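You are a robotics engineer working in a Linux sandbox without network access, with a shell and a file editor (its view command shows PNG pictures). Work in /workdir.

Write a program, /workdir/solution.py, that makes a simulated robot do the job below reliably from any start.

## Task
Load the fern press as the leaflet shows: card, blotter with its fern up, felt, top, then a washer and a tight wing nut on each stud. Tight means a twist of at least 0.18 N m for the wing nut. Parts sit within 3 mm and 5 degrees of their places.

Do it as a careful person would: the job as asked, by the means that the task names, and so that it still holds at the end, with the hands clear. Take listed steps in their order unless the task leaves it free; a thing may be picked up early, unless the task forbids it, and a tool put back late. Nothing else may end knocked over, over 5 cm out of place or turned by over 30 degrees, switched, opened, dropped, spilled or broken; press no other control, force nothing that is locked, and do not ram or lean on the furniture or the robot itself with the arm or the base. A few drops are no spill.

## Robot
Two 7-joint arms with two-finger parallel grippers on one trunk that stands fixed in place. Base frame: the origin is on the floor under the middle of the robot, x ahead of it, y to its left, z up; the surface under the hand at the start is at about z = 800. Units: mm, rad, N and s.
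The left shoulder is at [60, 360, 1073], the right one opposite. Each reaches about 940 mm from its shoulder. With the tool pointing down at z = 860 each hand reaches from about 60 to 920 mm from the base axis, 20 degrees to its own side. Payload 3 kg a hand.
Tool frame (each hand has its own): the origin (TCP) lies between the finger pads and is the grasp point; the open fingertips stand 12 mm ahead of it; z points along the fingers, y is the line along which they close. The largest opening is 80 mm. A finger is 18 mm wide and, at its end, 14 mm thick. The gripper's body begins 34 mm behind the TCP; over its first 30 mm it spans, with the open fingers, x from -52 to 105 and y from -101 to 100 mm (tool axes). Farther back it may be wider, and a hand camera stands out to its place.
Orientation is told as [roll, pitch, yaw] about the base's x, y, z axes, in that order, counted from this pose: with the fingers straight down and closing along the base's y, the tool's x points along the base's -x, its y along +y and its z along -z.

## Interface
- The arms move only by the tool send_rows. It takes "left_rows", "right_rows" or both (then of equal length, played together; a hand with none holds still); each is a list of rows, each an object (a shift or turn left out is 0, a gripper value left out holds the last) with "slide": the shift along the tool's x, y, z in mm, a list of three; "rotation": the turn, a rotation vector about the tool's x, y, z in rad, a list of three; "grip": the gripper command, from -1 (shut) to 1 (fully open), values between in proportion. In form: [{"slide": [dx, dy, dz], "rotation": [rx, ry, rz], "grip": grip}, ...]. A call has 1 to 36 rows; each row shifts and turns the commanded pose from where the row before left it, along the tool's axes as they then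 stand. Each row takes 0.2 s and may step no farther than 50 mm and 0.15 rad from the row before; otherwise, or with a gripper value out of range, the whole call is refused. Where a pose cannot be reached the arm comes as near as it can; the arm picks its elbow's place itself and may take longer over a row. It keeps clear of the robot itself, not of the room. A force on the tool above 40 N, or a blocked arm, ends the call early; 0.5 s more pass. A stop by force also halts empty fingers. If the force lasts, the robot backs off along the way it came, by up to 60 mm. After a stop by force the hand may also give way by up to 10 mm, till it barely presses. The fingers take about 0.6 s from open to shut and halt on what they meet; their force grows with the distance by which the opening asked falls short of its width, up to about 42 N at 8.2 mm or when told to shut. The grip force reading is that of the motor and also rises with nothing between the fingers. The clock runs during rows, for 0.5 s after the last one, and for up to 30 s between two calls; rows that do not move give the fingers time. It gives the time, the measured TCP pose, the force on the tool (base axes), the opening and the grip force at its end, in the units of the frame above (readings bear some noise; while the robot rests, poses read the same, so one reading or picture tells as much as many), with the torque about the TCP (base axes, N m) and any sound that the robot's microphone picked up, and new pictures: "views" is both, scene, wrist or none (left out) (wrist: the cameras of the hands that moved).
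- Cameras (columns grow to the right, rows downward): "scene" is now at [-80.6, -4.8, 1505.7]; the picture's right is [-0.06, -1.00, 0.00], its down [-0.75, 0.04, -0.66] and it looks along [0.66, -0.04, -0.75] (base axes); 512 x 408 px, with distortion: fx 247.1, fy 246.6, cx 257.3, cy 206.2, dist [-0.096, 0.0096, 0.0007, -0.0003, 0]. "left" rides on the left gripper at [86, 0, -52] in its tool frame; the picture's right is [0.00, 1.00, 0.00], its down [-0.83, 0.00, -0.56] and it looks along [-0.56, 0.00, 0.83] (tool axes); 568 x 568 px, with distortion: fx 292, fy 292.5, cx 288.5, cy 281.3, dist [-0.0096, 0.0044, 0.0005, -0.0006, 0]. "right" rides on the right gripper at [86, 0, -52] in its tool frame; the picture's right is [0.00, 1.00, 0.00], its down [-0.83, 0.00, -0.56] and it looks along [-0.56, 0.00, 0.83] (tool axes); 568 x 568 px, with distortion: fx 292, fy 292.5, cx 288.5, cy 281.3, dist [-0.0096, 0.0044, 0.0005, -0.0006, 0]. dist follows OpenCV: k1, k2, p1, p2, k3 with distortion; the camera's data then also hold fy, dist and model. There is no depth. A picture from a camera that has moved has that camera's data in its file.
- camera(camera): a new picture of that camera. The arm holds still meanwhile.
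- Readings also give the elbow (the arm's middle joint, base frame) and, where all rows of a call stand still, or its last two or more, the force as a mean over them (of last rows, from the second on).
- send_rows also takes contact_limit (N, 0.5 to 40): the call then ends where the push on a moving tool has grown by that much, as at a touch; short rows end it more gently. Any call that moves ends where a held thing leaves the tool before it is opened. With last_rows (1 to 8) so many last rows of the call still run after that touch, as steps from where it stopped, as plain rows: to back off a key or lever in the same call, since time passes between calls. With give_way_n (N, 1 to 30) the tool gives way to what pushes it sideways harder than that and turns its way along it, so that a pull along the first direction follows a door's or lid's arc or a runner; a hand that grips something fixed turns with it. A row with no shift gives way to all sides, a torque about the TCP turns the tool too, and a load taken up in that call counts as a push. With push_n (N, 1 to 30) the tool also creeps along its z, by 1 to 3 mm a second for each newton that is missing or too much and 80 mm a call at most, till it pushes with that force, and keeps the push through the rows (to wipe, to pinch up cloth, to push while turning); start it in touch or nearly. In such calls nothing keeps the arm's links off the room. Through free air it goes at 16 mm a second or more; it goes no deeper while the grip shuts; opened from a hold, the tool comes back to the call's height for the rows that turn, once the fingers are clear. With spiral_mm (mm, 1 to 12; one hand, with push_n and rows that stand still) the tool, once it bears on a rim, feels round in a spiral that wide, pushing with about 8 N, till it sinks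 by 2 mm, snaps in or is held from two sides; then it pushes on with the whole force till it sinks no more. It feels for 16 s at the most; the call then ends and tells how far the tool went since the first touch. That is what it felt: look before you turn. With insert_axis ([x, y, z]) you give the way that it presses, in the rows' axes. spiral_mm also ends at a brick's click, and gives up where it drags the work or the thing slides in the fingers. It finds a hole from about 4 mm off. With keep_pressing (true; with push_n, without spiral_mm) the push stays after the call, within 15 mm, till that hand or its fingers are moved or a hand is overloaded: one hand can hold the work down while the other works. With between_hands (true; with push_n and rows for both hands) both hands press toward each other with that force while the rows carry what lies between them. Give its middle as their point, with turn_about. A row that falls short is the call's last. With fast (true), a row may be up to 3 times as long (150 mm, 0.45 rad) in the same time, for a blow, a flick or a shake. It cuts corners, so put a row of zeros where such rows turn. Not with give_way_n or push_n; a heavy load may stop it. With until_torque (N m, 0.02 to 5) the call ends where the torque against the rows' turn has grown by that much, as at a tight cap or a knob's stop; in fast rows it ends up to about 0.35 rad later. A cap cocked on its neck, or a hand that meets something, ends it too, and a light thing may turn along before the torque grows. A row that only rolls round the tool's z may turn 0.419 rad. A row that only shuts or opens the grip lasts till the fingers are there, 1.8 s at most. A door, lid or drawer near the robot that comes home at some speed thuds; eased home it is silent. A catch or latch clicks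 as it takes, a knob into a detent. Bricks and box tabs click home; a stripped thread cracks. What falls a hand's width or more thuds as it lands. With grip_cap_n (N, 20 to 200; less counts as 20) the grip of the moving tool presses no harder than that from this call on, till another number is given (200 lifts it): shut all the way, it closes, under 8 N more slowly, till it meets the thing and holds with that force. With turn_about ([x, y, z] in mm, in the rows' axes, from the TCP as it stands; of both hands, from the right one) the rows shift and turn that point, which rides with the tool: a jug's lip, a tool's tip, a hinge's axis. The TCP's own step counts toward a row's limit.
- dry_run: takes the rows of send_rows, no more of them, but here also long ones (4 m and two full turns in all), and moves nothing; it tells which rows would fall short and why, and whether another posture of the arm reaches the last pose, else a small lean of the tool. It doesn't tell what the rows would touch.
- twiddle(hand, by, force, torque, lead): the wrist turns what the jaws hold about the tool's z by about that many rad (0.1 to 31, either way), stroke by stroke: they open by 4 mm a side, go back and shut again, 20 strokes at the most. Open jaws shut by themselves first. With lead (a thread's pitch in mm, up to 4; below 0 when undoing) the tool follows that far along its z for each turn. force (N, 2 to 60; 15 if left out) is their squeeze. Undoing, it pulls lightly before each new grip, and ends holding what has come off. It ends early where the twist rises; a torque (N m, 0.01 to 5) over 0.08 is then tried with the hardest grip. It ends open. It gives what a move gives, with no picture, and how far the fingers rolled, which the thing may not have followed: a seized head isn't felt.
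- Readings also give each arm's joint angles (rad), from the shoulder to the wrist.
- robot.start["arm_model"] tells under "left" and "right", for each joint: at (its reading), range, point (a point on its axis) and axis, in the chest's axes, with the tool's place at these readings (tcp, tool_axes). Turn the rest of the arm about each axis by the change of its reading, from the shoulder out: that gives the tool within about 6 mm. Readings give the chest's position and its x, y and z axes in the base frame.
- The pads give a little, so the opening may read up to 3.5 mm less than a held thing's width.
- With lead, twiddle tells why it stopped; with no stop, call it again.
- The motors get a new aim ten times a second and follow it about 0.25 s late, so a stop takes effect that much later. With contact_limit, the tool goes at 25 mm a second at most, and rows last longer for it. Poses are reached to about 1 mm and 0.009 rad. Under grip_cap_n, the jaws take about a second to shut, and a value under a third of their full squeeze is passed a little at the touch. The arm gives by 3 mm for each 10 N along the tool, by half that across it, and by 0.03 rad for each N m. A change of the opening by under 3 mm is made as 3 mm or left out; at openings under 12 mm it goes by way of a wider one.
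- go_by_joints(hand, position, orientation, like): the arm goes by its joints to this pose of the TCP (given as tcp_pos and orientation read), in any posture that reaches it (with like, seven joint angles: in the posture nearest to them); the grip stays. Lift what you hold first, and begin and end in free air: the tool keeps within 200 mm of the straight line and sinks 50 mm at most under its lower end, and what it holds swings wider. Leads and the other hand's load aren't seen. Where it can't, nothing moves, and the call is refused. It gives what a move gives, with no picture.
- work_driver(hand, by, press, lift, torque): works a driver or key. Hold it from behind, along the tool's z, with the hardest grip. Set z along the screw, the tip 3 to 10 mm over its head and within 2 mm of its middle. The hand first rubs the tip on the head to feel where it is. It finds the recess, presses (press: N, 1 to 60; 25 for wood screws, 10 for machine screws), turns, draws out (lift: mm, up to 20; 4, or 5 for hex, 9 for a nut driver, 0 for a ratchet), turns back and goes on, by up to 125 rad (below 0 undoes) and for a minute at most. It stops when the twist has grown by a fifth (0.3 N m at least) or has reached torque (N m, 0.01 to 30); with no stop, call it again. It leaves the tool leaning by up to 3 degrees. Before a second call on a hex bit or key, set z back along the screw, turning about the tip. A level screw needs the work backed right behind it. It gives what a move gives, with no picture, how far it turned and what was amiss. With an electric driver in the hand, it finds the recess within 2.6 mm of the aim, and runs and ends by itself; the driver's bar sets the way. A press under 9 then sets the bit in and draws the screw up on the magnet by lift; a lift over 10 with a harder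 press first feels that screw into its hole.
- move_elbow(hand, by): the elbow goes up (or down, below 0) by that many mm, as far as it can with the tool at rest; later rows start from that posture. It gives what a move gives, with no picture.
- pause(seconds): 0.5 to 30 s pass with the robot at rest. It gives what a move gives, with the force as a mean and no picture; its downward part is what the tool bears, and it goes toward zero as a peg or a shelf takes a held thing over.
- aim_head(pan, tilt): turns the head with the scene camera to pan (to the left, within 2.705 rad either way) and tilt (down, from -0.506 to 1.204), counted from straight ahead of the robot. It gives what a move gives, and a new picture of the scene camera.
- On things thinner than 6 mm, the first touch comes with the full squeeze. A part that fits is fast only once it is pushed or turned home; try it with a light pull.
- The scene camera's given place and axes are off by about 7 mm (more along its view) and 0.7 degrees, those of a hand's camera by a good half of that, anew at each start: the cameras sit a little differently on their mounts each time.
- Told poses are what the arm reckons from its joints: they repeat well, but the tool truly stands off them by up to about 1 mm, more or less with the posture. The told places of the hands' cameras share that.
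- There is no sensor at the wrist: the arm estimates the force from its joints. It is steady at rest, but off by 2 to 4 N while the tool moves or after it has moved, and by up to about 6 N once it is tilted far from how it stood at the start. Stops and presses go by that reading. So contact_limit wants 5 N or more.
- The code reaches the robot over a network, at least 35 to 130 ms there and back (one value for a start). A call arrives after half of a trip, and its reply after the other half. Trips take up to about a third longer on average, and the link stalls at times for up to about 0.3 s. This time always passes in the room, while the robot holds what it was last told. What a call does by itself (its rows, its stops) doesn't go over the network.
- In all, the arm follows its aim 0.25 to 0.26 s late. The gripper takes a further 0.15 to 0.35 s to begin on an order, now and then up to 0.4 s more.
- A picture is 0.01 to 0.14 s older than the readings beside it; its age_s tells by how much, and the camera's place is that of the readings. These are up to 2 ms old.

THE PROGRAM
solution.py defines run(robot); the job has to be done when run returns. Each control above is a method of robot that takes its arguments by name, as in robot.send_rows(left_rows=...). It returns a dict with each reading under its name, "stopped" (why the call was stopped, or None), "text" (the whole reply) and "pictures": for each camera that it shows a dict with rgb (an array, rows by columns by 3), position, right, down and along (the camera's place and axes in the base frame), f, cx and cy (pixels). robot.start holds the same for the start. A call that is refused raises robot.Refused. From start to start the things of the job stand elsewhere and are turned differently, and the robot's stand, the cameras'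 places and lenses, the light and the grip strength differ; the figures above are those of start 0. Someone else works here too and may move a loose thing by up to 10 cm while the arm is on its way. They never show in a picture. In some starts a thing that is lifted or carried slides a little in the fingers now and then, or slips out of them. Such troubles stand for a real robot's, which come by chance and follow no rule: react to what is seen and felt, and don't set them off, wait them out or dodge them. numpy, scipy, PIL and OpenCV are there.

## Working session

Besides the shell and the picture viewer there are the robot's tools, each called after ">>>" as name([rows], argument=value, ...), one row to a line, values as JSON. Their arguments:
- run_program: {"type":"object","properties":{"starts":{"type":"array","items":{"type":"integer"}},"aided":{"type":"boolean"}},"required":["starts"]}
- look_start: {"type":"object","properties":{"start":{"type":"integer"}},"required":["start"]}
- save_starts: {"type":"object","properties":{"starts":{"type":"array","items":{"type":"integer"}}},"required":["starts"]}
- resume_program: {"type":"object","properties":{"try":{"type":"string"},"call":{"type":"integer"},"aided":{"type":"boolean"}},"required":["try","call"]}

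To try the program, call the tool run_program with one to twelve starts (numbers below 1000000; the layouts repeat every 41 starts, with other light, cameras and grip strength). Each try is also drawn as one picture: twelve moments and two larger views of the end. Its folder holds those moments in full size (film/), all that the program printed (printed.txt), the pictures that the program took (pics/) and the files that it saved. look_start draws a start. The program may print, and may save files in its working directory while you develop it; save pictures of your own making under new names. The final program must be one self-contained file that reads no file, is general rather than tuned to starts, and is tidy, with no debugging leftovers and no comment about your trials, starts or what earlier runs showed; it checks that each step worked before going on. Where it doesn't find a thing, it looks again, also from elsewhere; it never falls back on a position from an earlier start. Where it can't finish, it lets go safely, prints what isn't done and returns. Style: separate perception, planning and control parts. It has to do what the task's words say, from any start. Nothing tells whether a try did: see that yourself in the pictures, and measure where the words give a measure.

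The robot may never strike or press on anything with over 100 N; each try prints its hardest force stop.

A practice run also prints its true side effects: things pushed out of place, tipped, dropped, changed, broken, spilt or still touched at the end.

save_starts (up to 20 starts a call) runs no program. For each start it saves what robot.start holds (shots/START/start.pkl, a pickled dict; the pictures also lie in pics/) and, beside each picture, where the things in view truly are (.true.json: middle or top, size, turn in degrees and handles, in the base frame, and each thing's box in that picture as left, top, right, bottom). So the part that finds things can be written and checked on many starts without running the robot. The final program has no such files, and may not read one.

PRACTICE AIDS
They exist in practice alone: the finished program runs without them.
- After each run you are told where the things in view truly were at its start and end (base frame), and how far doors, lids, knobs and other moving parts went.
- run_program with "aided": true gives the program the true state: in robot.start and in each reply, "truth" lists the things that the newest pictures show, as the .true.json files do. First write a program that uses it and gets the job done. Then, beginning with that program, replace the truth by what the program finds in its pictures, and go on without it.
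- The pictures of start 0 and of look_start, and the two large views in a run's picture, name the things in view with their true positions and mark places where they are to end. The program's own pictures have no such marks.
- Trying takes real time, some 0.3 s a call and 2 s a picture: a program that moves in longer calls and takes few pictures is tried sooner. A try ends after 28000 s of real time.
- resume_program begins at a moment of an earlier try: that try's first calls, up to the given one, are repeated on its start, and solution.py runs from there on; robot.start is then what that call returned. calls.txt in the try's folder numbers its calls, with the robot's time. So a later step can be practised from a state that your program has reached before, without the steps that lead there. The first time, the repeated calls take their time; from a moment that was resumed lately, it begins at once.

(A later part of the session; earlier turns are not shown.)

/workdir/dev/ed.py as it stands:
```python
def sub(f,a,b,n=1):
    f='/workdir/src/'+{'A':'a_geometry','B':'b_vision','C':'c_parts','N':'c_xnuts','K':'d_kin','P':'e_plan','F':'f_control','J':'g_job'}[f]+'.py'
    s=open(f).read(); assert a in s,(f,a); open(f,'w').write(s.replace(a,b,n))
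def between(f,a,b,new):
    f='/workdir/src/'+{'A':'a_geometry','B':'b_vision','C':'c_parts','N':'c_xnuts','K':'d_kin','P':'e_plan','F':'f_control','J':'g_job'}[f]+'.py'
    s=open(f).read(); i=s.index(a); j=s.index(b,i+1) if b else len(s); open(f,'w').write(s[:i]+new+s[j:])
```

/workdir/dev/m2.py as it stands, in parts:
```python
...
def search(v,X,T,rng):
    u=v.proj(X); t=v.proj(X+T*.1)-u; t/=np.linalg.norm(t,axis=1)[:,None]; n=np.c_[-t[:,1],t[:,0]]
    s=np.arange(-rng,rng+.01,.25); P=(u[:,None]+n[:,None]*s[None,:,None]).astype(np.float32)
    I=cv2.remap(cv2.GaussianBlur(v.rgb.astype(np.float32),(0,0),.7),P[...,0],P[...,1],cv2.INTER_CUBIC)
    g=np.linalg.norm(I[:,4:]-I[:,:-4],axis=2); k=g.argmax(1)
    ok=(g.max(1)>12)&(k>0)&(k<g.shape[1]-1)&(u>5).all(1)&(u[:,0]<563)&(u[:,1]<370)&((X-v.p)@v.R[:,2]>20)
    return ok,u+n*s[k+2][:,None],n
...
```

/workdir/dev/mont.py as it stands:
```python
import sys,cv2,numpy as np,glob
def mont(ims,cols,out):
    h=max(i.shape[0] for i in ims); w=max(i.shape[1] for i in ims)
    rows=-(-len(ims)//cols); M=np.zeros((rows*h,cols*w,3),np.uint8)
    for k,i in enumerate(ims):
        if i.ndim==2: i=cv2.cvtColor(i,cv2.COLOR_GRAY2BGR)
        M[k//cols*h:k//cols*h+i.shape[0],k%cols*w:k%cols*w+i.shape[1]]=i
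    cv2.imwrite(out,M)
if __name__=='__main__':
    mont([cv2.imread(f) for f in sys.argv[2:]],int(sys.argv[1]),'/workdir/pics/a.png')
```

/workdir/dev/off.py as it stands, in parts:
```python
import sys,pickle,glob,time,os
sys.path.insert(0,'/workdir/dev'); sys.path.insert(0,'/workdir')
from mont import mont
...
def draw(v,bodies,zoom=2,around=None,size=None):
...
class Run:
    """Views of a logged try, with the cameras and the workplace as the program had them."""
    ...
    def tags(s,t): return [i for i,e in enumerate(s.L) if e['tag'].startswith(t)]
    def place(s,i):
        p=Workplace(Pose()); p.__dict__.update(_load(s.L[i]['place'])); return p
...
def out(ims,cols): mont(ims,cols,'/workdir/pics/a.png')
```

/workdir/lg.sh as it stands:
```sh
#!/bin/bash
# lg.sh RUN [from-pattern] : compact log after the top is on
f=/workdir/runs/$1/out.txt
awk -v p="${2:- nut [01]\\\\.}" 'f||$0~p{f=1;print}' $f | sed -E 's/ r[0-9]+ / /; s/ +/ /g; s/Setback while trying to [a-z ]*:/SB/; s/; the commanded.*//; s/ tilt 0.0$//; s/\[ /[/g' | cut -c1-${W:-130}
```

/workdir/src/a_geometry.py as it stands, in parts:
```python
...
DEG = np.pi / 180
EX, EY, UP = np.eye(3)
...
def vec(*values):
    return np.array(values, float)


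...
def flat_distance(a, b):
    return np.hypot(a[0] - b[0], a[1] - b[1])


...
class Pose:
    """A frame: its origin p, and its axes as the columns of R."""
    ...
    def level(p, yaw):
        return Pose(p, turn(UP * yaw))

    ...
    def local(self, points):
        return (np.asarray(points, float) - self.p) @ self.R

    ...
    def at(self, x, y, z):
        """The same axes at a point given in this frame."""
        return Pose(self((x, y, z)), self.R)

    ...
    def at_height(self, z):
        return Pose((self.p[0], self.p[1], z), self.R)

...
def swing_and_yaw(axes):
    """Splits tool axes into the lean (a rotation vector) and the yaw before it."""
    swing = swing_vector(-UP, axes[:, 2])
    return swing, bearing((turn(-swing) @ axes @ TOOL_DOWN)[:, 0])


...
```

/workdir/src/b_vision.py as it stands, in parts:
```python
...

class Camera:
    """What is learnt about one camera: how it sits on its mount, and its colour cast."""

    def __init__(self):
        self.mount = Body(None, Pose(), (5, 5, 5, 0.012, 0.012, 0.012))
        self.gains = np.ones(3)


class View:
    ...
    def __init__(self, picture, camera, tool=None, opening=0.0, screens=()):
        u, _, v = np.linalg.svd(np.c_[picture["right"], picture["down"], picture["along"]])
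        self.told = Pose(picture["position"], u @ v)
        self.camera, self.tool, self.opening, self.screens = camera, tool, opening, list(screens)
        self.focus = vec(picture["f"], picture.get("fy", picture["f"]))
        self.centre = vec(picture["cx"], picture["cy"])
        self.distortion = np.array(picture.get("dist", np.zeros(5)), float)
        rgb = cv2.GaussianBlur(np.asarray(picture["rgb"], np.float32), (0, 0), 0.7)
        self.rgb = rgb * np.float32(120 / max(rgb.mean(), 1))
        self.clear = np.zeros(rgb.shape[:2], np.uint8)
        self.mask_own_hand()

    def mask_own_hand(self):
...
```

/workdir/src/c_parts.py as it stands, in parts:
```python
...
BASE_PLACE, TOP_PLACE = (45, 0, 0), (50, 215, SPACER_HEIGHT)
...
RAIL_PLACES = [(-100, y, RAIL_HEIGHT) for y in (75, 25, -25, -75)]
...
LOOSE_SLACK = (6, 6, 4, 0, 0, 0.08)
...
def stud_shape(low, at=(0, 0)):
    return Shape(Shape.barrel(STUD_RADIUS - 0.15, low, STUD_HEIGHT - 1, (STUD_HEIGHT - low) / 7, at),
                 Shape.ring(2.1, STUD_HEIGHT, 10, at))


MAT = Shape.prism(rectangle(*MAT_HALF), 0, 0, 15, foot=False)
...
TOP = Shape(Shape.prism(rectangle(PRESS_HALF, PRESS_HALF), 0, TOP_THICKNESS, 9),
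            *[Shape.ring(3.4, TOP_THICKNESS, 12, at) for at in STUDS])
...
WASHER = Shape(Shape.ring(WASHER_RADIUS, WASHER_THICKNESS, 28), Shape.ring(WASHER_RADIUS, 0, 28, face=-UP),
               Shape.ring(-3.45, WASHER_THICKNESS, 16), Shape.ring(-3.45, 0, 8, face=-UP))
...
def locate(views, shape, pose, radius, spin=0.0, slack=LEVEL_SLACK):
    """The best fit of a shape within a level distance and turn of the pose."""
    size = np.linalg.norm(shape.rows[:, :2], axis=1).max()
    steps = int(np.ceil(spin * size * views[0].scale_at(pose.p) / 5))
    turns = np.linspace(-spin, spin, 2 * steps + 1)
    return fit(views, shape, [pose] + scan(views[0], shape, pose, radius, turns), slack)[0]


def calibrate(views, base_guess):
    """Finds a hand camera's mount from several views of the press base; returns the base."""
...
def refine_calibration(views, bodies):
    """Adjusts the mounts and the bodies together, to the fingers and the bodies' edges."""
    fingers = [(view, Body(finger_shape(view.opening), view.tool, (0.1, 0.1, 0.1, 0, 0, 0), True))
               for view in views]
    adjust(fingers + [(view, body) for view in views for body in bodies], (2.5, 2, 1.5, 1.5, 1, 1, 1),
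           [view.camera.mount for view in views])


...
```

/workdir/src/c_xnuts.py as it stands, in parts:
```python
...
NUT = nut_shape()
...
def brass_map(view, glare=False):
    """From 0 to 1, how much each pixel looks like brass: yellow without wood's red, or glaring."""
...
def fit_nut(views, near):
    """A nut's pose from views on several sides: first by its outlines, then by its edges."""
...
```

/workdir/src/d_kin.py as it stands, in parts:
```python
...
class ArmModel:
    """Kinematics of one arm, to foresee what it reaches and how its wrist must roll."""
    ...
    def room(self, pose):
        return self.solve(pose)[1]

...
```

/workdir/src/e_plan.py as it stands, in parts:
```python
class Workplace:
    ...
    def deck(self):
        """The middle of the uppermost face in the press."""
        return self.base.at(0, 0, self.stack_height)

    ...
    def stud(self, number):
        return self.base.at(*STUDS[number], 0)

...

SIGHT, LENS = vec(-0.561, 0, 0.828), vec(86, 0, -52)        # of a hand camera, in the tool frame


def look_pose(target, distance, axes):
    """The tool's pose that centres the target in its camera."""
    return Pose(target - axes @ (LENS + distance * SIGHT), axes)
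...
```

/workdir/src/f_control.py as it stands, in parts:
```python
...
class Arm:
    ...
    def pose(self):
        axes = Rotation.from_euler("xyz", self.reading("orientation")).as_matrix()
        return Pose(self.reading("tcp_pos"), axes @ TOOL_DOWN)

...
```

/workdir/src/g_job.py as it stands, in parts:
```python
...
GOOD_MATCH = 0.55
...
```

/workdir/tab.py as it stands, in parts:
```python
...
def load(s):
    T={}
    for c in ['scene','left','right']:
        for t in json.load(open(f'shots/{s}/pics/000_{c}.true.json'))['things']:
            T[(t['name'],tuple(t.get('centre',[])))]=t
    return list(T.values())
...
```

```bash
cd /workdir; cp -r src bak/src_028
python3 - <<'E'
import sys; sys.path.insert(0,'/workdir/dev')
from ed import *
sub(P,'''SIGHT, LENS = vec(-0.561, 0, 0.828), vec(86, 0, -52)        # of a hand camera, in the tool frame


''','')
sub(B,'''class Camera:
''','''SIGHT, LENS = vec(-0.561, 0, 0.828), vec(86, 0, -52)        # of a hand camera, in the tool frame


class Camera:
''')
sub(B,'''        self.told = Pose(picture["position"], u @ v)
''','''        self.told = Pose(tool(LENS) if tool else picture["position"], u @ v)
''')
E
cat >> dev/off.py <<'E'
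def recal(r):
    """Repeats the survey's calibration on the logged pictures and makes the run use it."""
    cams={h:Camera() for h in ('left','right')}; views=[]; guess=r.place(0).base
    for h in cams:
        own=[r[i] for i in r.tags('survey') if r.L[i]['cam']==h][-4:]
        for v in own: cams[h].gains=v.camera.gains; v.camera=cams[h]; v.mask_own_hand()
        base=calibrate(own,guess); guess=base.pose; views+=own
    board=guess.at(*-np.array(BASE_PLACE)); mat=locate(views,MAT,board,10,DEG,LOOSE_SLACK)
    top=locate(views,TOP,mat.pose.at(*TOP_PLACE),15,2*DEG,LOOSE_SLACK)
    ws=[locate(views[3:]+views[:3],WASHER,mat.pose.at(*at),8,0,(6,6,4,0,0,0)) for at in RAIL_PLACES]
    refine_calibration(views,[base]+[b for b in [mat,top]+ws if b.match>GOOD_MATCH])
    for h in cams: [x for x in r.L if x['cam']==h][-1]['mount']=dict(cams[h].mount.pose.__dict__)
    return {h:dict(cams[h].mount.pose.__dict__) for h in cams}
def Recal(name,fresh=False):
    r=Run(name); f=f'/workdir/runs/{name}/recal.pkl'
    if fresh or not os.path.exists(f): pickle.dump(recal(r),open(f,'wb'))
    for h,m in pickle.load(open(f,'rb')).items(): [x for x in r.L if x['cam']==h][-1]['mount']=m
    return r
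E
cat > dev/w7.py <<'E'
from off import *
from multiprocessing import Pool
def one(s):
    r=Recal(f'028_start{s}',len(sys.argv)>1); T=r.tags('pinpoint_stud'); o=[]
    for h in ('right','left'):
        idx=[i for i in T if r.L[i]['cam']==h][:12]; M=[];E=[];Rs=[];Dv=[]
        for k in range(0,len(idx)-2,3):
            vs=[r[i] for i in idx[k:k+3]][::-1]
            p=r.place(idx[k]); n=min(range(4),key=lambda n:flat_distance(p.stud(n).p,vs[0].tool.p)); sh=stud_shape(p.stack_height+5)
            b=locate(vs,sh,p.stud(n),8,0,(3,3,2,0,0,0)); M.append(b.match)
            P=[locate([v],sh,b.pose.at_height(809.3),3,0,(3,3,0,0,0,0)).pose.p[:2] for v in vs]
            A=np.vstack([np.c_[np.eye(2),v.tool.R[:2,:2]] for v in vs]); x=np.linalg.lstsq(A,np.ravel(P),rcond=None)[0]
            E.append(x[2:]); Rs.append(np.abs(A@x-np.ravel(P)).max()); Dv.append(np.linalg.norm(x[:2]-b.pose.p[:2]))
        if M: o.append(f'{s} {h[0]} match {np.array(M)} tool err {np.mean(E,0)} res {np.round(Rs,1)} diff {np.round(Dv,1)}')
    return '\n'.join(o)
with Pool(6) as p: print('\n'.join(p.map(one,(80,114,125,180,245,276,320,364,373,420,470,517))))
E
nproc; time python3 dev/w7.py fresh
```

```text
2
Still running in the background as job /tmp/bash_jobs.1000/78a2207be994 (pid 7541).Traceback (most recent call last):
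  File "<stdin>", line 3, in <module>
NameError: name 'P' is not defined
```

```bash
cd /workdir; kill -- -$(cat /tmp/bash_jobs.1000/78a2207be994/pid); pkill -f w7.py; cat dev/ed.py; grep -n "SIGHT, LENS" src/*
```

```text
def sub(f,a,b,n=1):
    f='/workdir/src/'+{'A':'a_geometry','B':'b_vision','C':'c_parts','N':'c_xnuts','K':'d_kin','P':'e_plan','F':'f_control','J':'g_job'}[f]+'.py'
    s=open(f).read(); assert a in s,(f,a); open(f,'w').write(s.replace(a,b,n))
def between(f,a,b,new):
    f='/workdir/src/'+{'A':'a_geometry','B':'b_vision','C':'c_parts','N':'c_xnuts','K':'d_kin','P':'e_plan','F':'f_control','J':'g_job'}[f]+'.py'
    s=open(f).read(); i=s.index(a); j=s.index(b,i+1) if b else len(s); open(f,'w').write(s[:i]+new+s[j:])
src/e_plan.py:144:SIGHT, LENS = vec(-0.561, 0, 0.828), vec(86, 0, -52)        # of a hand camera, in the tool frame
```

```bash
cd /workdir; echo "A,B,C,N,K,P,F,J='ABCNKPFJ'" >> dev/ed.py
python3 - <<'E'
import sys; sys.path.insert(0,'/workdir/dev')
from ed import *
sub(P,'''SIGHT, LENS = vec(-0.561, 0, 0.828), vec(86, 0, -52)        # of a hand camera, in the tool frame


''','')
sub(B,'''class Camera:
''','''SIGHT, LENS = vec(-0.561, 0, 0.828), vec(86, 0, -52)        # of a hand camera, in the tool frame


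class Camera:
''')
sub(B,'''        self.told = Pose(picture["position"], u @ v)
''','''        self.told = Pose(tool(LENS) if tool else picture["position"], u @ v)
''')
E
sed -i '/^from multi/d; /^with Pool/d' dev/w7.py; echo "for s in (80,114,125,180,245,276,320,364,373,420,470,517): print(one(s),flush=True)" >> dev/w7.py; grep -c "def Recal" dev/off.py; time timeout 500 python3 dev/w7.py fresh
```

```text
1
80 r match [0.76 0.82] tool err [-0.11  0.3 ] res [0.  0.1] diff [0.3 0.3]
114 r match [0.86 0.8 ] tool err [-0.15  0.17] res [0.3 0.3] diff [0.2 0.4]
114 l match [0.91 0.88] tool err [-0.92  0.1 ] res [0.1 0.2] diff [0.2 0.1]
125 r match [0.98 0.94] tool err [-0.33 -0.15] res [0.1 0. ] diff [0.1 0.2]
125 l match [0.94 0.89 0.8  0.85] tool err [-0.27  0.22] res [0.2 0.2 0.2 0.2] diff [0.3 0.2 0.1 0.4]
180 r match [0.88 0.89] tool err [-0.42  0.15] res [0.  0.1] diff [0.  0.3]
245 r match [0.92 0.95] tool err [-0.37 -0.06] res [0.3 0.1] diff [0.2 0.1]
245 l match [0.83] tool err [-0.66 -0.16] res [0.1] diff [0.1]
276 r match [0.94 0.88] tool err [-0.98 -0.25] res [0.2 0.1] diff [0.1 0.2]
276 l match [0.52 0.91 0.91 0.82] tool err [-0.42  0.04] res [0.1 0.3 0.2 0.3] diff [1.3 0.2 0.2 0.1]
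320 r match [0.89 0.92] tool err [-0.31  0.14] res [0.1 0. ] diff [0.2 0.1]
320 l match [0.71] tool err [-0.53  0.36] res [0.4] diff [1.]
364 r match [0.86 0.83] tool err [-0.3   0.25] res [0.1 0.3] diff [0.3 0.3]
364 l match [0.65] tool err [-2.81 -0.05] res [0.2] diff [1.8]
373 r match [0.94 0.89 0.88 0.82] tool err [-0.59  0.03] res [0.1 0.1 0.6 0.3] diff [0.  0.1 0.9 0.2]
373 l match [0.97 0.86 0.73 0.92] tool err [0.21 0.11] res [0.1 0.2 0.4 0.1] diff [0.1 0.1 0.2 0.1]
420 r match [0.94 0.89 0.89] tool err [-0.46  0.19] res [0.  0.1 0.1] diff [0.2 0.1 0.2]
420 l match [0.89 0.77 0.8  0.82] tool err [-0.33 -0.22] res [0.2 0.2 0.1 0.2] diff [0.2 0.1 0.4 0.1]
470 r match [0.74 0.88 0.86 0.82] tool err [-0.39 -0.17] res [0.1 0.3 0.1 0.1] diff [0.3 0.4 0.1 0.2]
470 l match [0.85 0.85 0.89 0.76] tool err [0.38 0.07] res [0.2 1.1 0.5 0.2] diff [0.  1.8 0.8 0.2]
517 r match [0.94 0.89] tool err [-0.14  0.13] res [0.2 0.2] diff [0.1 0. ]
517 l match [0.61] tool err [-0.82 -0.9 ] res [1.8] diff [0.8]
real	1m23.290s
user	1m19.863s
sys	0m11.071s
```

```bash
cd /workdir; grep -h "out of reach, app" runs/028_start125/out.txt | head -2; for s in 373 420 470; do echo == $s; grep -c SB <(./lg.sh 028_start$s); ./lg.sh 028_start$s | grep "SB\|!!"; ./lg.sh 028_start$s "SECOND" | grep -v "hold \|press base"| head -14;  done; ./lg.sh 028_start420 "hold " | head -48
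```

```text
590s r968 #379    !! set_down<turn_nut ['left hand out of reach, approached as far as the arm can: row 6 (row 6: the arm would meet the other arm; short by 32.0 mm and 0.105 rad)']
656s r1055 #410    !! set_down<turn_nut ['left hand out of reach, approached as far as the arm can: row 6 (row 6: the arm would meet the other arm; short by 43.0 mm and 0.14 rad)']
== 373
2
382s #263 !! settle<lower_onto_stud ['stopped in row 1 (right hand): the held thing left the tool
389s #271 SB the part left the fingers
692s #478 !! set_down<turn_nut ['heard: thud', 'stopped in row 4 (right hand): the held thing left the tool
692s #478 SB stopped in row 4 (right hand): the held thing left the tool
1242s #785 !! screw_stroke<tighten ['stopped in row 6 (left hand): the torque grew by the amount asked
1250s #789 !! screw_stroke<tighten ['stopped in row 12 (left hand): the torque grew by the amount asked
1256s #794 !! screw_stroke<tighten ['stopped in row 4 (left hand): the torque grew by the amount asked
1428s #884 !! screw_stroke<tighten ['stopped in row 19 (left hand): the torque grew by the amount asked
1435s #890 !! screw_stroke<tighten ['stopped in row 4 (left hand): the torque grew by the amount asked
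1508s #923 !! screw_stroke<tighten ['stopped in row 8 (right hand): the torque grew by the amount asked
1597s #963 !! screw_stroke<tighten ['stopped in row 10 (right hand): the torque grew by the amount asked
1654s #985 !! screw_stroke<tighten ['stopped in row 13 (right hand): the torque grew by the amount asked
1660s #991 !! screw_stroke<tighten ['stopped in row 4 (right hand): the torque grew by the amount asked
1849s #1091 !! screw_stroke<tighten ['stopped in row 5 (right hand): the torque grew by the amount asked
1854s #1095 !! screw_stroke<tighten ['stopped in row 4 (right hand): the torque grew by the amount asked
1903s #1117 !! screw_stroke<tighten ['stopped in row 6 (left hand): the torque grew by the amount asked
1909s #1122 !! screw_stroke<tighten ['stopped in row 3 (left hand): the torque grew by the amount asked
1927s #1135 !! screw_stroke<tighten ['stopped in row 6 (left hand): the torque grew by the amount asked
1933s #1140 !! screw_stroke<tighten ['stopped in row 3 (left hand): the torque grew by the amount asked
1869s #1100 SECOND PASS
1894s #1112 [178] mounted 0.71 [-0.4 0. -1.4] tilt 1 yaw 142
1903s #1117 !! screw_stroke<tighten ['stopped in row 6 (left hand): the torque grew by the amount asked
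1903s #1117 stroke 33/144 op 12.7 [0.9 -0.7 13.5] [2.6 -4.1 -3.1] T 0.44
1909s #1122 !! screw_stroke<tighten ['stopped in row 3 (left hand): the torque grew by the amount asked
1909s #1122 stroke 4/120 op 12.5 [-0.6 0.7 13.2] [1.3 -2.1 -1.6] T 0.02
1919s #1130 [181] mounted 0.79 [-0.4 -0.7 -2. ] tilt 1 yaw 58
1927s #1135 !! screw_stroke<tighten ['stopped in row 6 (left hand): the torque grew by the amount asked
1927s #1135 stroke 33/59 op 12.5 [1.1 0.9 13.9] [2.4 -0.6 -0.5] T 0.41
1933s #1140 !! screw_stroke<tighten ['stopped in row 3 (left hand): the torque grew by the amount asked
1933s #1140 stroke 5/35 op 12.5 [-0.7 -0. 13.9] [0. -0.6 -1.7] T -0.01
1972s #1157 The press is loaded and its nuts are tight.
1990s #1163 END real 10029 cpu 49 pictures 186
== 420
2
464s #313 SB the fingers missed
474s #321 SB the nut is not where it was looked for
1117s #716 !! screw_stroke<tighten ['stopped in row 11 (left hand): the torque grew by the amount asked
1123s #720 !! screw_stroke<tighten ['stopped in row 4 (left hand): the torque grew by the amount asked
1297s #808 !! screw_stroke<tighten ['stopped in row 19 (left hand): the torque grew by the amount asked
1303s #812 !! screw_stroke<tighten ['stopped in row 4 (left hand): the torque grew by the amount asked
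1517s #919 !! screw_stroke<tighten ['stopped in row 7 (right hand): the torque grew by the amount asked
1524s #925 !! screw_stroke<tighten ['stopped in row 4 (right hand): the torque grew by the amount asked
1719s #1028 !! screw_stroke<tighten ['stopped in row 2 (right hand): the torque grew by the amount asked
1726s #1034 !! screw_stroke<tighten ['stopped in row 3 (right hand): the torque grew by the amount asked
1785s #1058 !! screw_stroke<tighten ['stopped in row 6 (left hand): the torque grew by the amount asked
1791s #1062 !! screw_stroke<tighten ['stopped in row 4 (left hand): the torque grew by the amount asked
1809s #1075 !! screw_stroke<tighten ['stopped in row 6 (left hand): the torque grew by the amount asked
1815s #1079 !! screw_stroke<tighten ['stopped in row 4 (left hand): the torque grew by the amount asked
1752s #1041 SECOND PASS
1776s #1053 [166] mounted 0.88 [-1. 0.4 -2. ] tilt 1 yaw 132
1785s #1058 !! screw_stroke<tighten ['stopped in row 6 (left hand): the torque grew by the amount asked
1785s #1058 stroke 33/133 op 13.2 [0.6 0. 13.3] [0.5 2.4 1.7] T 0.36
1791s #1062 !! screw_stroke<tighten ['stopped in row 4 (left hand): the torque grew by the amount asked
1791s #1062 stroke 8/109 op 12.9 [0.1 0.2 13.9] [0.1 1. 2. ] T 0.26
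1801s #1070 [169] mounted 0.88 [-1. -1. -2.2] tilt 1 yaw 60
1809s #1075 !! screw_stroke<tighten ['stopped in row 6 (left hand): the torque grew by the amount asked
1809s #1075 stroke 32/61 op 12.9 [-0.2 0.4 13.9] [0.7 0.6 1.5] T 0.31
1815s #1079 !! screw_stroke<tighten ['stopped in row 4 (left hand): the torque grew by the amount asked
1815s #1079 stroke 9/38 op 13.0 [-0.1 0.4 13.9] [1.2 0.8 1.4] T 0.31
1848s #1087 The press is loaded and its nuts are tight.
1866s #1093 END real 9420 cpu 43 pictures 173
== 470
1
657s #481 SB the hole did not go over the stud
1074s #750 !! screw_stroke<tighten ['stopped in row 14 (left hand): the torque grew by the amount asked
1079s #754 !! screw_stroke<tighten ['stopped in row 3 (left hand): the torque grew by the amount asked
1263s #847 !! screw_stroke<tighten ['stopped in row 19 (left hand): the torque grew by the amount asked
1268s #851 !! screw_stroke<tighten ['stopped in row 5 (left hand): the torque grew by the amount asked
1468s #959 !! screw_stroke<tighten ['stopped in row 7 (right hand): the torque grew by the amount asked
1475s #965 !! screw_stroke<tighten ['stopped in row 4 (right hand): the torque grew by the amount asked
1656s #1066 !! screw_stroke<tighten ['stopped in row 4 (right hand): the torque grew by the amount asked
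1661s #1070 !! screw_stroke<tighten ['stopped in row 4 (right hand): the torque grew by the amount asked
1710s #1092 !! screw_stroke<tighten ['stopped in row 6 (left hand): the torque grew by the amount asked
1716s #1098 !! screw_stroke<tighten ['stopped in row 3 (left hand): the torque grew by the amount asked
1734s #1111 !! screw_stroke<tighten ['stopped in row 6 (left hand): the torque grew by the amount asked
1744s #1117 !! screw_stroke<tighten ['stopped in row 4 (left hand): the torque grew by the amount asked
1676s #1075 SECOND PASS
1701s #1087 [148] mounted 0.69 [0.7 -1.4 -3.1] tilt 1 yaw 110
1710s #1092 !! screw_stroke<tighten ['stopped in row 6 (left hand): the torque grew by the amount asked
1710s #1092 stroke 36/112 op 13.3 [0.6 0.6 12.3] [1.4 -2.5 -0.5] T 0.45
1716s #1098 !! screw_stroke<tighten ['stopped in row 3 (left hand): the torque grew by the amount asked
1716s #1098 stroke 5/84 op 12.7 [0. -0.1 13.4] [0.4 -0.6 -0.7] T 0.02
1726s #1106 [151] mounted 0.88 [1.4 -1.4 -3.7] tilt 0 yaw 52
1734s #1111 !! screw_stroke<tighten ['stopped in row 6 (left hand): the torque grew by the amount asked
1734s #1111 stroke 33/54 op 12.7 [1.8 1.2 13.7] [4.2 -1.6 -0.2] T 0.22
1744s #1117 !! screw_stroke<tighten ['stopped in row 4 (left hand): the torque grew by the amount asked
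1744s #1117 stroke 7/209 op 12.7 [0.3 0.6 12.9] [2.4 0.2 -0.2] T 0.23
1776s #1133 The press is loaded and its nuts are tight.
1793s #1139 END real 9307 cpu 40 pictures 156
936s #614 hold [1.3 -0.6 -2.3] [-0.6 0.1 14. ]
946s #620 [151] mounted 0.89 [-0.5 0.6 5.8] tilt 1 yaw 90
955s #626 stroke 90/89 op 13.2 [-0.7 0.4 13. ] [-4.7 4.7 4.5] T 0.06
964s #631 stroke 180/180 op 13.2 [1.2 0.1 12.6] [1.5 1.9 3.1] T -0.04
974s #637 stroke 180/179 op 13.2 [0.6 0.3 12.9] [0.8 0.1 1.5] T -0.04
982s #642 stroke 180/180 op 13.2 [0.7 0.5 12.2] [3.7 -1.8 0.8] T 0.03
991s #647 stroke 180/180 op 13.2 [0.4 0.2 12.4] [1. 2. 3.3] T -0.01
999s #651 stroke 180/180 op 12.5 [-0.5 0.2 10.7] [-0.8 2.5 4.1] T -0.06
1008s #656 stroke 180/180 op 12.5 [0.3 0.4 11.4] [3.2 0.2 2.3] T 0.13
1017s #662 stroke 179/179 op 12.5 [0.1 0.1 12.1] [-0.1 -0.7 1.9] T -0.02
1028s #668 stroke 180/180 op 12.5 [0. 0. 12.1] [0.6 0.5 1.3] T 0.03
1038s #674 stroke 180/180 op 12.5 [-0.4 0.1 11.9] [1.2 -1.4 2.4] T 0.06
1047s #680 stroke 180/180 op 12.5 [-0.1 0.1 11.7] [0.2 -0.2 2. ] T 0.03
1058s #686 stroke 180/180 op 12.5 [0.1 0.3 11.5] [-1. -0.4 1.3] T 0.02
1070s #692 stroke 180/180 op 12.5 [-1.1 0.2 11. ] [-2.9 0.1 1.1] T 0.01
1082s #698 stroke 180/180 op 12.5 [0. 0.1 11.7] [0.4 -0.1 1. ] T 0.01
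1094s #704 stroke 180/180 op 12.5 [-0.6 0. 11.5] [1. -0.7 2.7] T 0.04
1107s #710 stroke 180/180 op 12.5 [-0.3 0.1 11.4] [0.3 -0.4 1.1] T 0.06
1117s #716 !! screw_stroke<tighten ['stopped in row 11 (left hand): the torque grew by the amount asked
1117s #716 stroke 80/180 op 12.7 [-0.1 0. 12.4] [0.5 2.2 1. ] T 0.36
1123s #720 !! screw_stroke<tighten ['stopped in row 4 (left hand): the torque grew by the amount asked
1123s #720 stroke 7/109 op 12.5 [-0.3 -0.2 13.5] [-1.1 1. 2.7] T 0.21
1124s #721 hold [1.6 0.1 -2. ] [-2.7 -0.3 13.2]
1127s #722 hold [1.6 -0.5 -2. ] [-2.6 -0.9 13.2]
1133s #728 [154] mounted 0.84 [-0.7 0.2 5.7] tilt 1 yaw 91
1141s #733 stroke 91/90 op 13.2 [-0.7 0.6 13.8] [-3.2 2. 2.8] T 0.03
1149s #737 stroke 180/180 op 13.2 [0.1 0.3 12.9] [0.8 0.9 1.4] T 0.02
1157s #741 stroke 180/180 op 13.2 [-0.7 0.2 13. ] [-2.5 0.9 3.5] T -0.01
1165s #745 stroke 180/179 op 13.2 [0.1 0.3 12.7] [-0.9 0.2 3.6] T 0.07
1174s #749 stroke 180/180 op 13.2 [-0.3 0.6 12.7] [-3.3 0.7 5. ] T 0.03
1182s #753 stroke 180/180 op 13.2 [-0.6 0.4 12.3] [-1.6 2. 3.6] T 0.06
1190s #758 stroke 180/179 op 13.2 [0. 0. 12.3] [-0.6 3.8 1.4] T 0.08
1199s #763 stroke 180/179 op 13.2 [-0.4 0. 12.2] [-3.8 2.6 1.5] T 0.06
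1209s #768 stroke 180/179 op 13.2 [-0.7 0.3 12. ] [-0.5 1.2 1.5] T 0.07
1218s #774 stroke 180/179 op 13.2 [-0.7 0.1 12.4] [-2.2 0.4 1.4] T 0.07
1226s #778 stroke 180/179 op 12.5 [-0.4 0.1 10.5] [-4.1 2.4 4.1] T 0.09
1238s #783 stroke 180/179 op 12.5 [-1.1 0.1 11.2] [-3.1 -1. 2.2] T 0.05
1249s #788 stroke 180/179 op 12.5 [-1.1 0.3 12.2] [-3.5 1.5 1.6] T 0.06
1262s #794 stroke 180/179 op 12.5 [-0.9 0.5 12.7] [-2.5 0.9 1.5] T 0.06
1272s #798 stroke 180/179 op 12.5 [-0.9 0.7 10.8] [-3.7 1.2 2.7] T 0.01
1284s #803 stroke 180/179 op 12.5 [0.1 0.5 11.9] [0.7 4.1 1.2] T 0.1
1297s #808 !! screw_stroke<tighten ['stopped in row 19 (left hand): the torque grew by the amount asked
1297s #808 stroke 151/179 op 12.9 [-0.4 0.1 11.9] [1. 2.1 2.4] T 0.33
1303s #812 !! screw_stroke<tighten ['stopped in row 4 (left hand): the torque grew by the amount asked
1303s #812 stroke 8/37 op 12.6 [-0.1 0.3 13.9] [0.6 1.1 1.9] T 0.13
1304s #813 hold [1. -0.2 -2.1] [-0.4 0.1 14.2]
1320s #817 [155] press base 0.84 [622.8 -100.4 810.2] yaw 0.2
1333s #821 hold [-0. -0.1 -3.4] [0.7 -2.1 13.1]
```

```bash
cd /workdir; ./lg.sh 028_start373 | grep -v "press base\|stroke" | awk '$1+0>355 && $1+0<440 || $1+0>660 && $1+0<760'; echo; ./lg.sh 028_start420 | grep -v "press base\|stroke" | awk '$1+0>440 && $1+0<560'; echo;  ./lg.sh 028_start470 | grep -v "press base\|stroke" | awk '$1+0>570 && $1+0<720'; for s in 373 420 470; do grep -c "on stud" runs/028_start$s/out.txt; done
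```

```text
359s #239 on stud [1. 0.8 -2.3] [0.5 -0.8 2. ]
367s #248 on stud [-1.3 0. -2.2] [0.7 -1. 1.4]
371s #251 on stud [0.1 -1.2 -2.1] [-0.2 -0.4 2.6]
380s #261 on stud [1.3 0.1 -2.3] [-0.5 -0.8 1. ]
382s #263 !! settle<lower_onto_stud ['stopped in row 1 (right hand): the held thing left the tool
389s #271 on stud [-0.9 1.6 -2.2] [-0.5 -1.5 1.7]
389s #271 SB the part left the fingers
398s #279 [72] washer 0.35 [-16.5 -58.6 42.3] tilt 0
414s #291 [78] washer 0.86 [-4.4 -43.3 42.9] tilt 1
419s #297 [81] washer 0.96 [-4.2 -43.7 42.8] tilt 0
681s #470 [116] nut 0.84 [-145.9 -78.6 6.9] tilt 91 roll -17
691s #477 [117] nut in hand 0.88 op 31.7/34.0 lean 91 -> 89
692s #478 !! set_down<turn_nut ['heard: thud', 'stopped in row 4 (right hand): the held thing left the tool
692s #478 SB stopped in row 4 (right hand): the held thing left the tool
712s #488 [121] nut 0.92 [-159.4 -72.2 -2.1] tilt 88 roll -21
730s #496 [124] nut 0.90 [-159.4 -72.3 -2.4] tilt 88 roll -21
741s #504 [125] nut in hand 0.24 op 13.0/14.0 lean -7 -> 7

441s #300 [82] washer on its stud 0.85 [564.4 -40.1 851.8] yaw 0.0
448s #306 [85] nut 0.83 [-93.6 118.5 7. ] tilt 90 roll -0
464s #313 SB the fingers missed
474s #321 [89] nut 0.21 [-97.4 88. 3. ] tilt 42 roll -33
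474s #321 SB the nut is not where it was looked for
484s #329 [93] nut 0.13 [-24.3 61.3 48.6] tilt 114 roll 62
498s #341 [99] nut 0.83 [-14.7 162.7 6.5] tilt 90 roll -18
517s #349 [102] nut 0.78 [-14.9 162.6 6.7] tilt 90 roll -18
529s #358 [103] nut in hand 0.96 op 31.8/34.0 lean -90 -> -91
546s #369 [106] nut 0.86 [-111.8 204.1 6.7] tilt 90 roll -18
556s #377 [107] nut in hand 0.86 op 31.8/34.0 lean 90 -> 89

580s #404 [100] nut 0.83 [-99.5 169.5 -1.4] tilt 1 roll -1
594s #415 [103] stud 0.56 [683.2 8.5 809.1] yaw 0.0
594s #415 [103] held 0.83 slid -0.3 tilt 1
597s #417 on stud [0.1 0.2 -0.6] [1.4 1. 0.9]
604s #424 on stud [0.1 0.4 -0.6] [-0.4 0. 0.5]
611s #432 on stud [-0.8 -0.1 -0.5] [-0.3 0.6 0. ]
619s #440 on stud [-0.2 -0.4 -0.7] [-0.3 0. 0.7]
622s #443 on stud [1. -0.8 -0.5] [0.6 0.5 1. ]
631s #453 on stud [-0.8 0.4 -0.7] [0.7 -0.8 0.3]
639s #462 on stud [-0.6 -0.4 -0.7] [0.2 -0.5 0.3]
647s #470 on stud [1. -1.5 -0.9] [-0.8 -1.3 0.2]
656s #480 on stud [1.1 1.1 -0.8] [0.5 -0.8 0.1]
657s #481 SB the hole did not go over the stud
674s #494 [107] nut 0.86 [-98.9 169. -0.6] tilt 0 roll 0
680s #500 [110] nut 0.80 [-99.2 168.5 -1.4] tilt 1 roll -0
696s #512 [113] stud 0.58 [686.4 7.3 808.8] yaw -0.4
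696s #512 [113] held 0.82 slid -0.7 tilt 1
705s #520 on stud [0.7 -0.1 -0.2] [2.3 -0.8 -0.4]
712s #527 on stud [0.7 1.3 -7.8] [-0.4 -0.1 3. ]
15
10
23
```

```bash
cd /workdir; cat src/d_kin.py; cat dev/p1.py; cat > dev/w8.py <<'E'
from off import *
r=Run('028_start125')
st=pickle.load(open(f'shots/2/start.pkl','rb')); m=ArmModel(st,'left')
for i in (94,102,110,141,173):
    e=r.L[i]; v=r[i]; sw,yaw=swing_and_yaw(v.tool.R)
    print(i,v.tool.p,'z axis',v.tool.R[:,2],'yaw %.0f'%(yaw/DEG),e['read']['left_elbow'],e['read']['right_elbow'],np.round(e['read']['left_joint angles'],1),'%.2f'%m.room(v.tool))
E
python3 dev/w8.py
```

```text
# =============================================================================
# Planning
# =============================================================================

class ArmModel:
    """Kinematics of one arm, to foresee what it reaches and how its wrist must roll."""

    def __init__(self, start, name):
        model = start["arm_model"][name]
        chest = Pose(start["chest position"], np.transpose(start["chest axes"]))
        self.rest = np.array(model["at"])
        self.low, self.high = np.transpose(model["range"])
        self.points = chest(model["point"])
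        self.axes = unit(np.array(model["axis"]) @ chest.R.T)
        self.tool = chest @ Pose(model["tcp"], np.transpose(model["tool_axes"]))
        self.shoulder = self.points[0]
        self.other_shoulder = chest(np.multiply(model["point"][0], (1, -1, 1)))
        self.sense = np.sign(self.axes[0][2])       # of the first joint about the vertical

    def forward(self, joints):
        """The tool's pose and the Jacobian (m and rad) at these joint angles."""
        R, p = np.eye(3), np.zeros(3)
        points, axes = [], []
        for point, axis, angle in zip(self.points, self.axes, joints - self.rest):
            points.append(R @ point + p)
            axes.append(R @ axis)
            R = R @ turn(axis * angle)
            p = points[-1] - R @ point
        tool = Pose(p, R) @ self.tool
        return tool, np.vstack([np.cross(axes, tool.p - points).T / 1000, np.transpose(axes)])

    def solve(self, pose):
        """Elbow-up joint angles for a pose, and the room (rad) left to the nearest limit."""
        side = bearing(pose.p - self.shoulder)
        roll = self.sense * (side - swing_and_yaw(pose.R)[1])
        joints = vec(self.sense * side, 0, 0, 2.2, 0, 0.9, roll)
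        for _ in range(40):
            tool, jacobian = self.forward(joints)
            error = np.r_[(pose.p - tool.p) / 1000, turn_vector(pose.R @ tool.R.T)]
            if np.abs(error).max() < 5e-4:
                break
            inverse = jacobian.T @ np.linalg.inv(jacobian @ jacobian.T + 2e-4 * np.eye(6))
            inward = np.clip(joints, self.low + 0.35, self.high - 0.35) - joints
            inward[6] = 0
            step = inverse @ error + 0.5 * (inward - inverse @ jacobian @ inward)
            joints = joints + step / max(1, np.abs(step).max() / 0.35)
        else:
            return joints, -1.0
        middle = (self.low[6] + self.high[6]) / 2
        joints[6] = middle + wrap(joints[6] - middle)
        stretch = joints[3] - 0.6                   # the elbow is straight near 0.47
        apart = flat_distance(pose(hand_points(40)).T, self.other_shoulder).min()
        return joints, min(np.min(joints - self.low), np.min(self.high - joints), stretch, (apart - 122) / 300)

    def room(self, pose):
        return self.solve(pose)[1]

    def roll_offset(self, pose):
        """How far the pose's yaw is from the one that has the last joint in mid range."""
        return self.sense * ((self.low[6] + self.high[6]) / 2 - self.solve(pose)[0][6])

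    def unwound_yaw(self, pose, roll=None):
        """The pose's yaw, counted so that the last joint stays within its range."""
        roll = self.solve(pose)[0][6] if roll is None else roll
        expected = bearing(pose.p - self.shoulder) - self.sense * roll
        return expected + wrap(swing_and_yaw(pose.R)[1] - expected)
from off import *
import tab
for s in (list(map(int,sys.argv[1:])) or range(41)):
    T=tab.load(s); c=[t for t in T if t['name']=='fern blotter'][0]['centre']; B=Pose((c[0]-5,c[1]+215,809.3))
    st=pickle.load(open(f'/workdir/shots/{s}/start.pkl','rb')); M={h:ArmModel(st,h) for h in SIDES}
    p=Workplace(B); p.stack=['card','blotter','felt','top']; p.washers=[B.at(*a) for a in RAIL_PLACES]
    def hf(q):
        h=p.side_of(q); return h if M[h].room(Pose(q+UP*40,tool_axes(p.outward(SIDES[h]))))>.11 else [k for k in SIDES if k!=h][0]
    def nut(t,roll=0):
        x=heading(t['yaw']*DEG); z=UP if t['tilt']==0 else heading((t['yaw']-90)*DEG)
        return Pose(t['centre'],turn(z*roll*DEG)@np.c_[x,np.cross(z,x),z]).at(0,0,-9.5)
    N=[t for t in T if t['name']=='wing nut']; p.nuts=[nut(t) for t in N]; o=[]; t0=time.time()
    for w in p.washers:
        g=washer_grasp(p,w,M[hf(w.p)])
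        if not g or M[hf(w.p)].room(g.pose)<.1: o.append('WASHER')
    p.washers=[]; p.nut_on={k:Pose.level(p.stud(k)((0,0,50)),np.pi/2) for k in range(4)}
    for k,t in enumerate(N):
        h=hf(vec(*t['centre'])); r='' if h==p.side_of(t['centre']) else 'x'
        for roll in ((0,18,-18) if t['tilt'] else (0,)):
            p.nuts[k]=n=nut(t,roll)
            if not t['tilt']: r+='B' if boss_grasp(p,n,M[h]) else 'NOBOSS'; continue
            g=nut_grasp(p,n,M[h])
            if not g: r+='D' if drag_stroke(p,n,NUT,M[h]) else 'X'; continue
            held=g.pose.inverse()@n; u=stand_up_pose(p,held,g.opening,M[h],SIDES[h])
            r+='S' if u else 'l' if lay_down_pose(p,held,g.opening,M[h],SIDES[h]) else '?'
        if set(r)-set('SBl'): o.append(f"{r}@{B.local(t['centre']).astype(int)}t{t['tilt']}")
    if o: print(s,*o,f'{time.time()-t0:.0f}s')
94 [ 269.6 -107.   836.9] z axis [ 0.  0. -1.] yaw 180 [-19.9, 142.2, 1302.9] [5.0, -291.0, 1388.0] [-0.9 -0.6  2.1  2.3  0.9  0.7 -2.6] 0.36
102 [ 265.4 -106.3  838. ] z axis [ 0.  0. -1.] yaw 176 [-22.0, 144.8, 1304.0] [5.2, -291.0, 1388.3] [-0.9 -0.6  2.1  2.3  0.9  0.7 -2.7] 0.34
110 [ 261.5 -114.6  841.6] z axis [ 0.26  0.   -0.97] yaw -0 [-110.0, 142.1, 1246.0] [4.9, -292.0, 1387.9] [-0.6 -0.9  2.   2.3  1.   0.7  0.6] 0.25
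141 [ 265.2 -138.6  838.4] z axis [-0.  0. -1.] yaw 0 [-104.1, 110.0, 1204.0] [4.0, -292.0, 1388.0] [-0.7 -1.1  1.9  2.2  1.3  1.1  0.4] 0.28
173 [ 268.4 -168.5  838.7] z axis [ 0.  0. -1.] yaw -0 [219.0, 204.1, 1311.7] [3.0, -292.9, 1387.9] [ 0.6  0.5  0.6  2.1 -0.5  0.6  1.5] 0.22
```

```bash
cd /workdir; cat > dev/n2.py <<'E'
from off import *
import re
for s,lim in ((125,300),(276,260),(114,70),(80,95),(373,999),(420,999),(470,999)):
    r=Recal(f'028_start{s}'); o=[]
    for l in open(f'runs/028_start{s}/out.txt'):
        m=re.search(r'\[(\d+)\] nut (\d\.\d+) \[(.*)\]',l)
        if not m or int(m[1])>lim or not .3<float(m[2])<.7: continue
        i=int(m[1]); p=r.place(i); near=p.board(np.array(m[3].split(),float))+UP*(8 if 'tilt 9' not in l and 'tilt 8' not in l else 0)
        b=fit_nut([r[k] for k in (i,i-1,i-2)],near)
        o.append(f'{i}{r.L[i]["cam"][0]} {m[2]}>{b.match:.2f} z{p.board.local(b.pose.p)[2]:.0f} t{b.pose.tilt/DEG:.0f}')
    print(s,' | '.join(o),flush=True)
E
time timeout 550 python3 dev/n2.py
```

```text
125 156l 0.65>0.83 z-1 t92 | 172l 0.68>0.77 z-1 t95 | 180l 0.61>0.71 z43 t0 | 190l 0.64>0.82 z7 t91 | 198l 0.39>0.65 z43 t2 | 202l 0.44>0.67 z43 t1 | 223l 0.41>0.46 z44 t6 | 241l 0.46>0.65 z43 t1 | 259l 0.40>0.38 z44 t4 | 277l 0.46>0.62 z43 t1 | 295l 0.38>0.49 z44 t6
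276 40l 0.67>0.85 z-1 t1 | 43l 0.52>0.80 z6 t90 | 49l 0.59>0.63 z10 t138 | 52l 0.69>0.79 z6 t90 | 136l 0.56>0.81 z5 t90 | 139l 0.62>0.79 z-1 t2 | 146l 0.65>0.88 z-1 t1 | 149l 0.54>0.82 z-9 t1 | 156l 0.68>0.82 z6 t89 | 159l 0.67>0.84 z6 t90 | 163l 0.62>0.84 z6 t90 | 167l 0.53>0.82 z6 t90 | 171l 0.57>0.77 z6 t90 | 174l 0.60>0.83 z6 t90 | 178l 0.58>0.85 z6 t91 | 182l 0.50>0.37 z45 t16 | 186l 0.57>0.71 z42 t0 | 189l 0.49>0.61 z42 t2 | 193l 0.50>0.67 z42 t1 | 199l 0.33>0.67 z42 t0 | 205l 0.48>0.82 z-9 t2 | 208l 0.66>0.79 z-10 t2 | 211l 0.51>0.83 z-10 t1 | 215l 0.49>0.39 z43 t13 | 221l 0.48>0.74 z41 t1 | 227l 0.47>0.79 z-9 t2 | 230l 0.65>0.82 z-9 t2 | 233l 0.67>0.84 z-9 t1 | 239l 0.61>0.83 z-1 t1 | 249l 0.49>0.38 z44 t3 | 255l 0.50>0.44 z43 t14
114 48l 0.59>0.81 z7 t90 | 54l 0.52>0.74 z7 t90 | 57l 0.58>0.76 z-3 t91
80 43l 0.66>0.75 z6 t90
373 110l 0.69>0.64 z42 t0 | 148r 0.62>0.81 z7 t91 | 156l 0.69>0.80 z42 t0
420 110l 0.67>0.80 z42 t2
470 94r 0.55>0.69 z43 t1
real	0m22.606s
user	0m20.701s
sys	0m2.034s
```

```bash
cd /workdir; cat > dev/n3.py <<'E'
from off import *
ims=[]
for s,i,q in ((125,259,(45,49.5,51)),(276,249,(40.5,37.5,51)),(373,110,(45,50,51))):
    r=Recal(f'028_start{s}'); p=r.place(i); near=p.board(q); vs=[r[k] for k in (i,i-1,i-2)]
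    b=locate(vs,NUT,Pose.level(near,0).at_height(p.deck.p[2]),10,np.pi/2,(3,3,2,.02,.02,.2)); print(b.match,p.board.local(b.pose.p))
    for v in vs: ims.append(draw(v,[b],3,near,(300,300)))
    for v in vs:
        v.e['pic']['rgb']=np.repeat((brass_map(v,True)*255).astype(np.uint8)[...,None],3,2); ims.append(draw(v,[],3,near,(300,300)))
out(ims,6)
E
python3 dev/n3.py
```

```text
0.851985559566787 [45.05 50.07 42.58]
0.7722419928825622 [40.45 37.64 41.99]
0.8036363636363636 [44.7  50.1  42.03]
```

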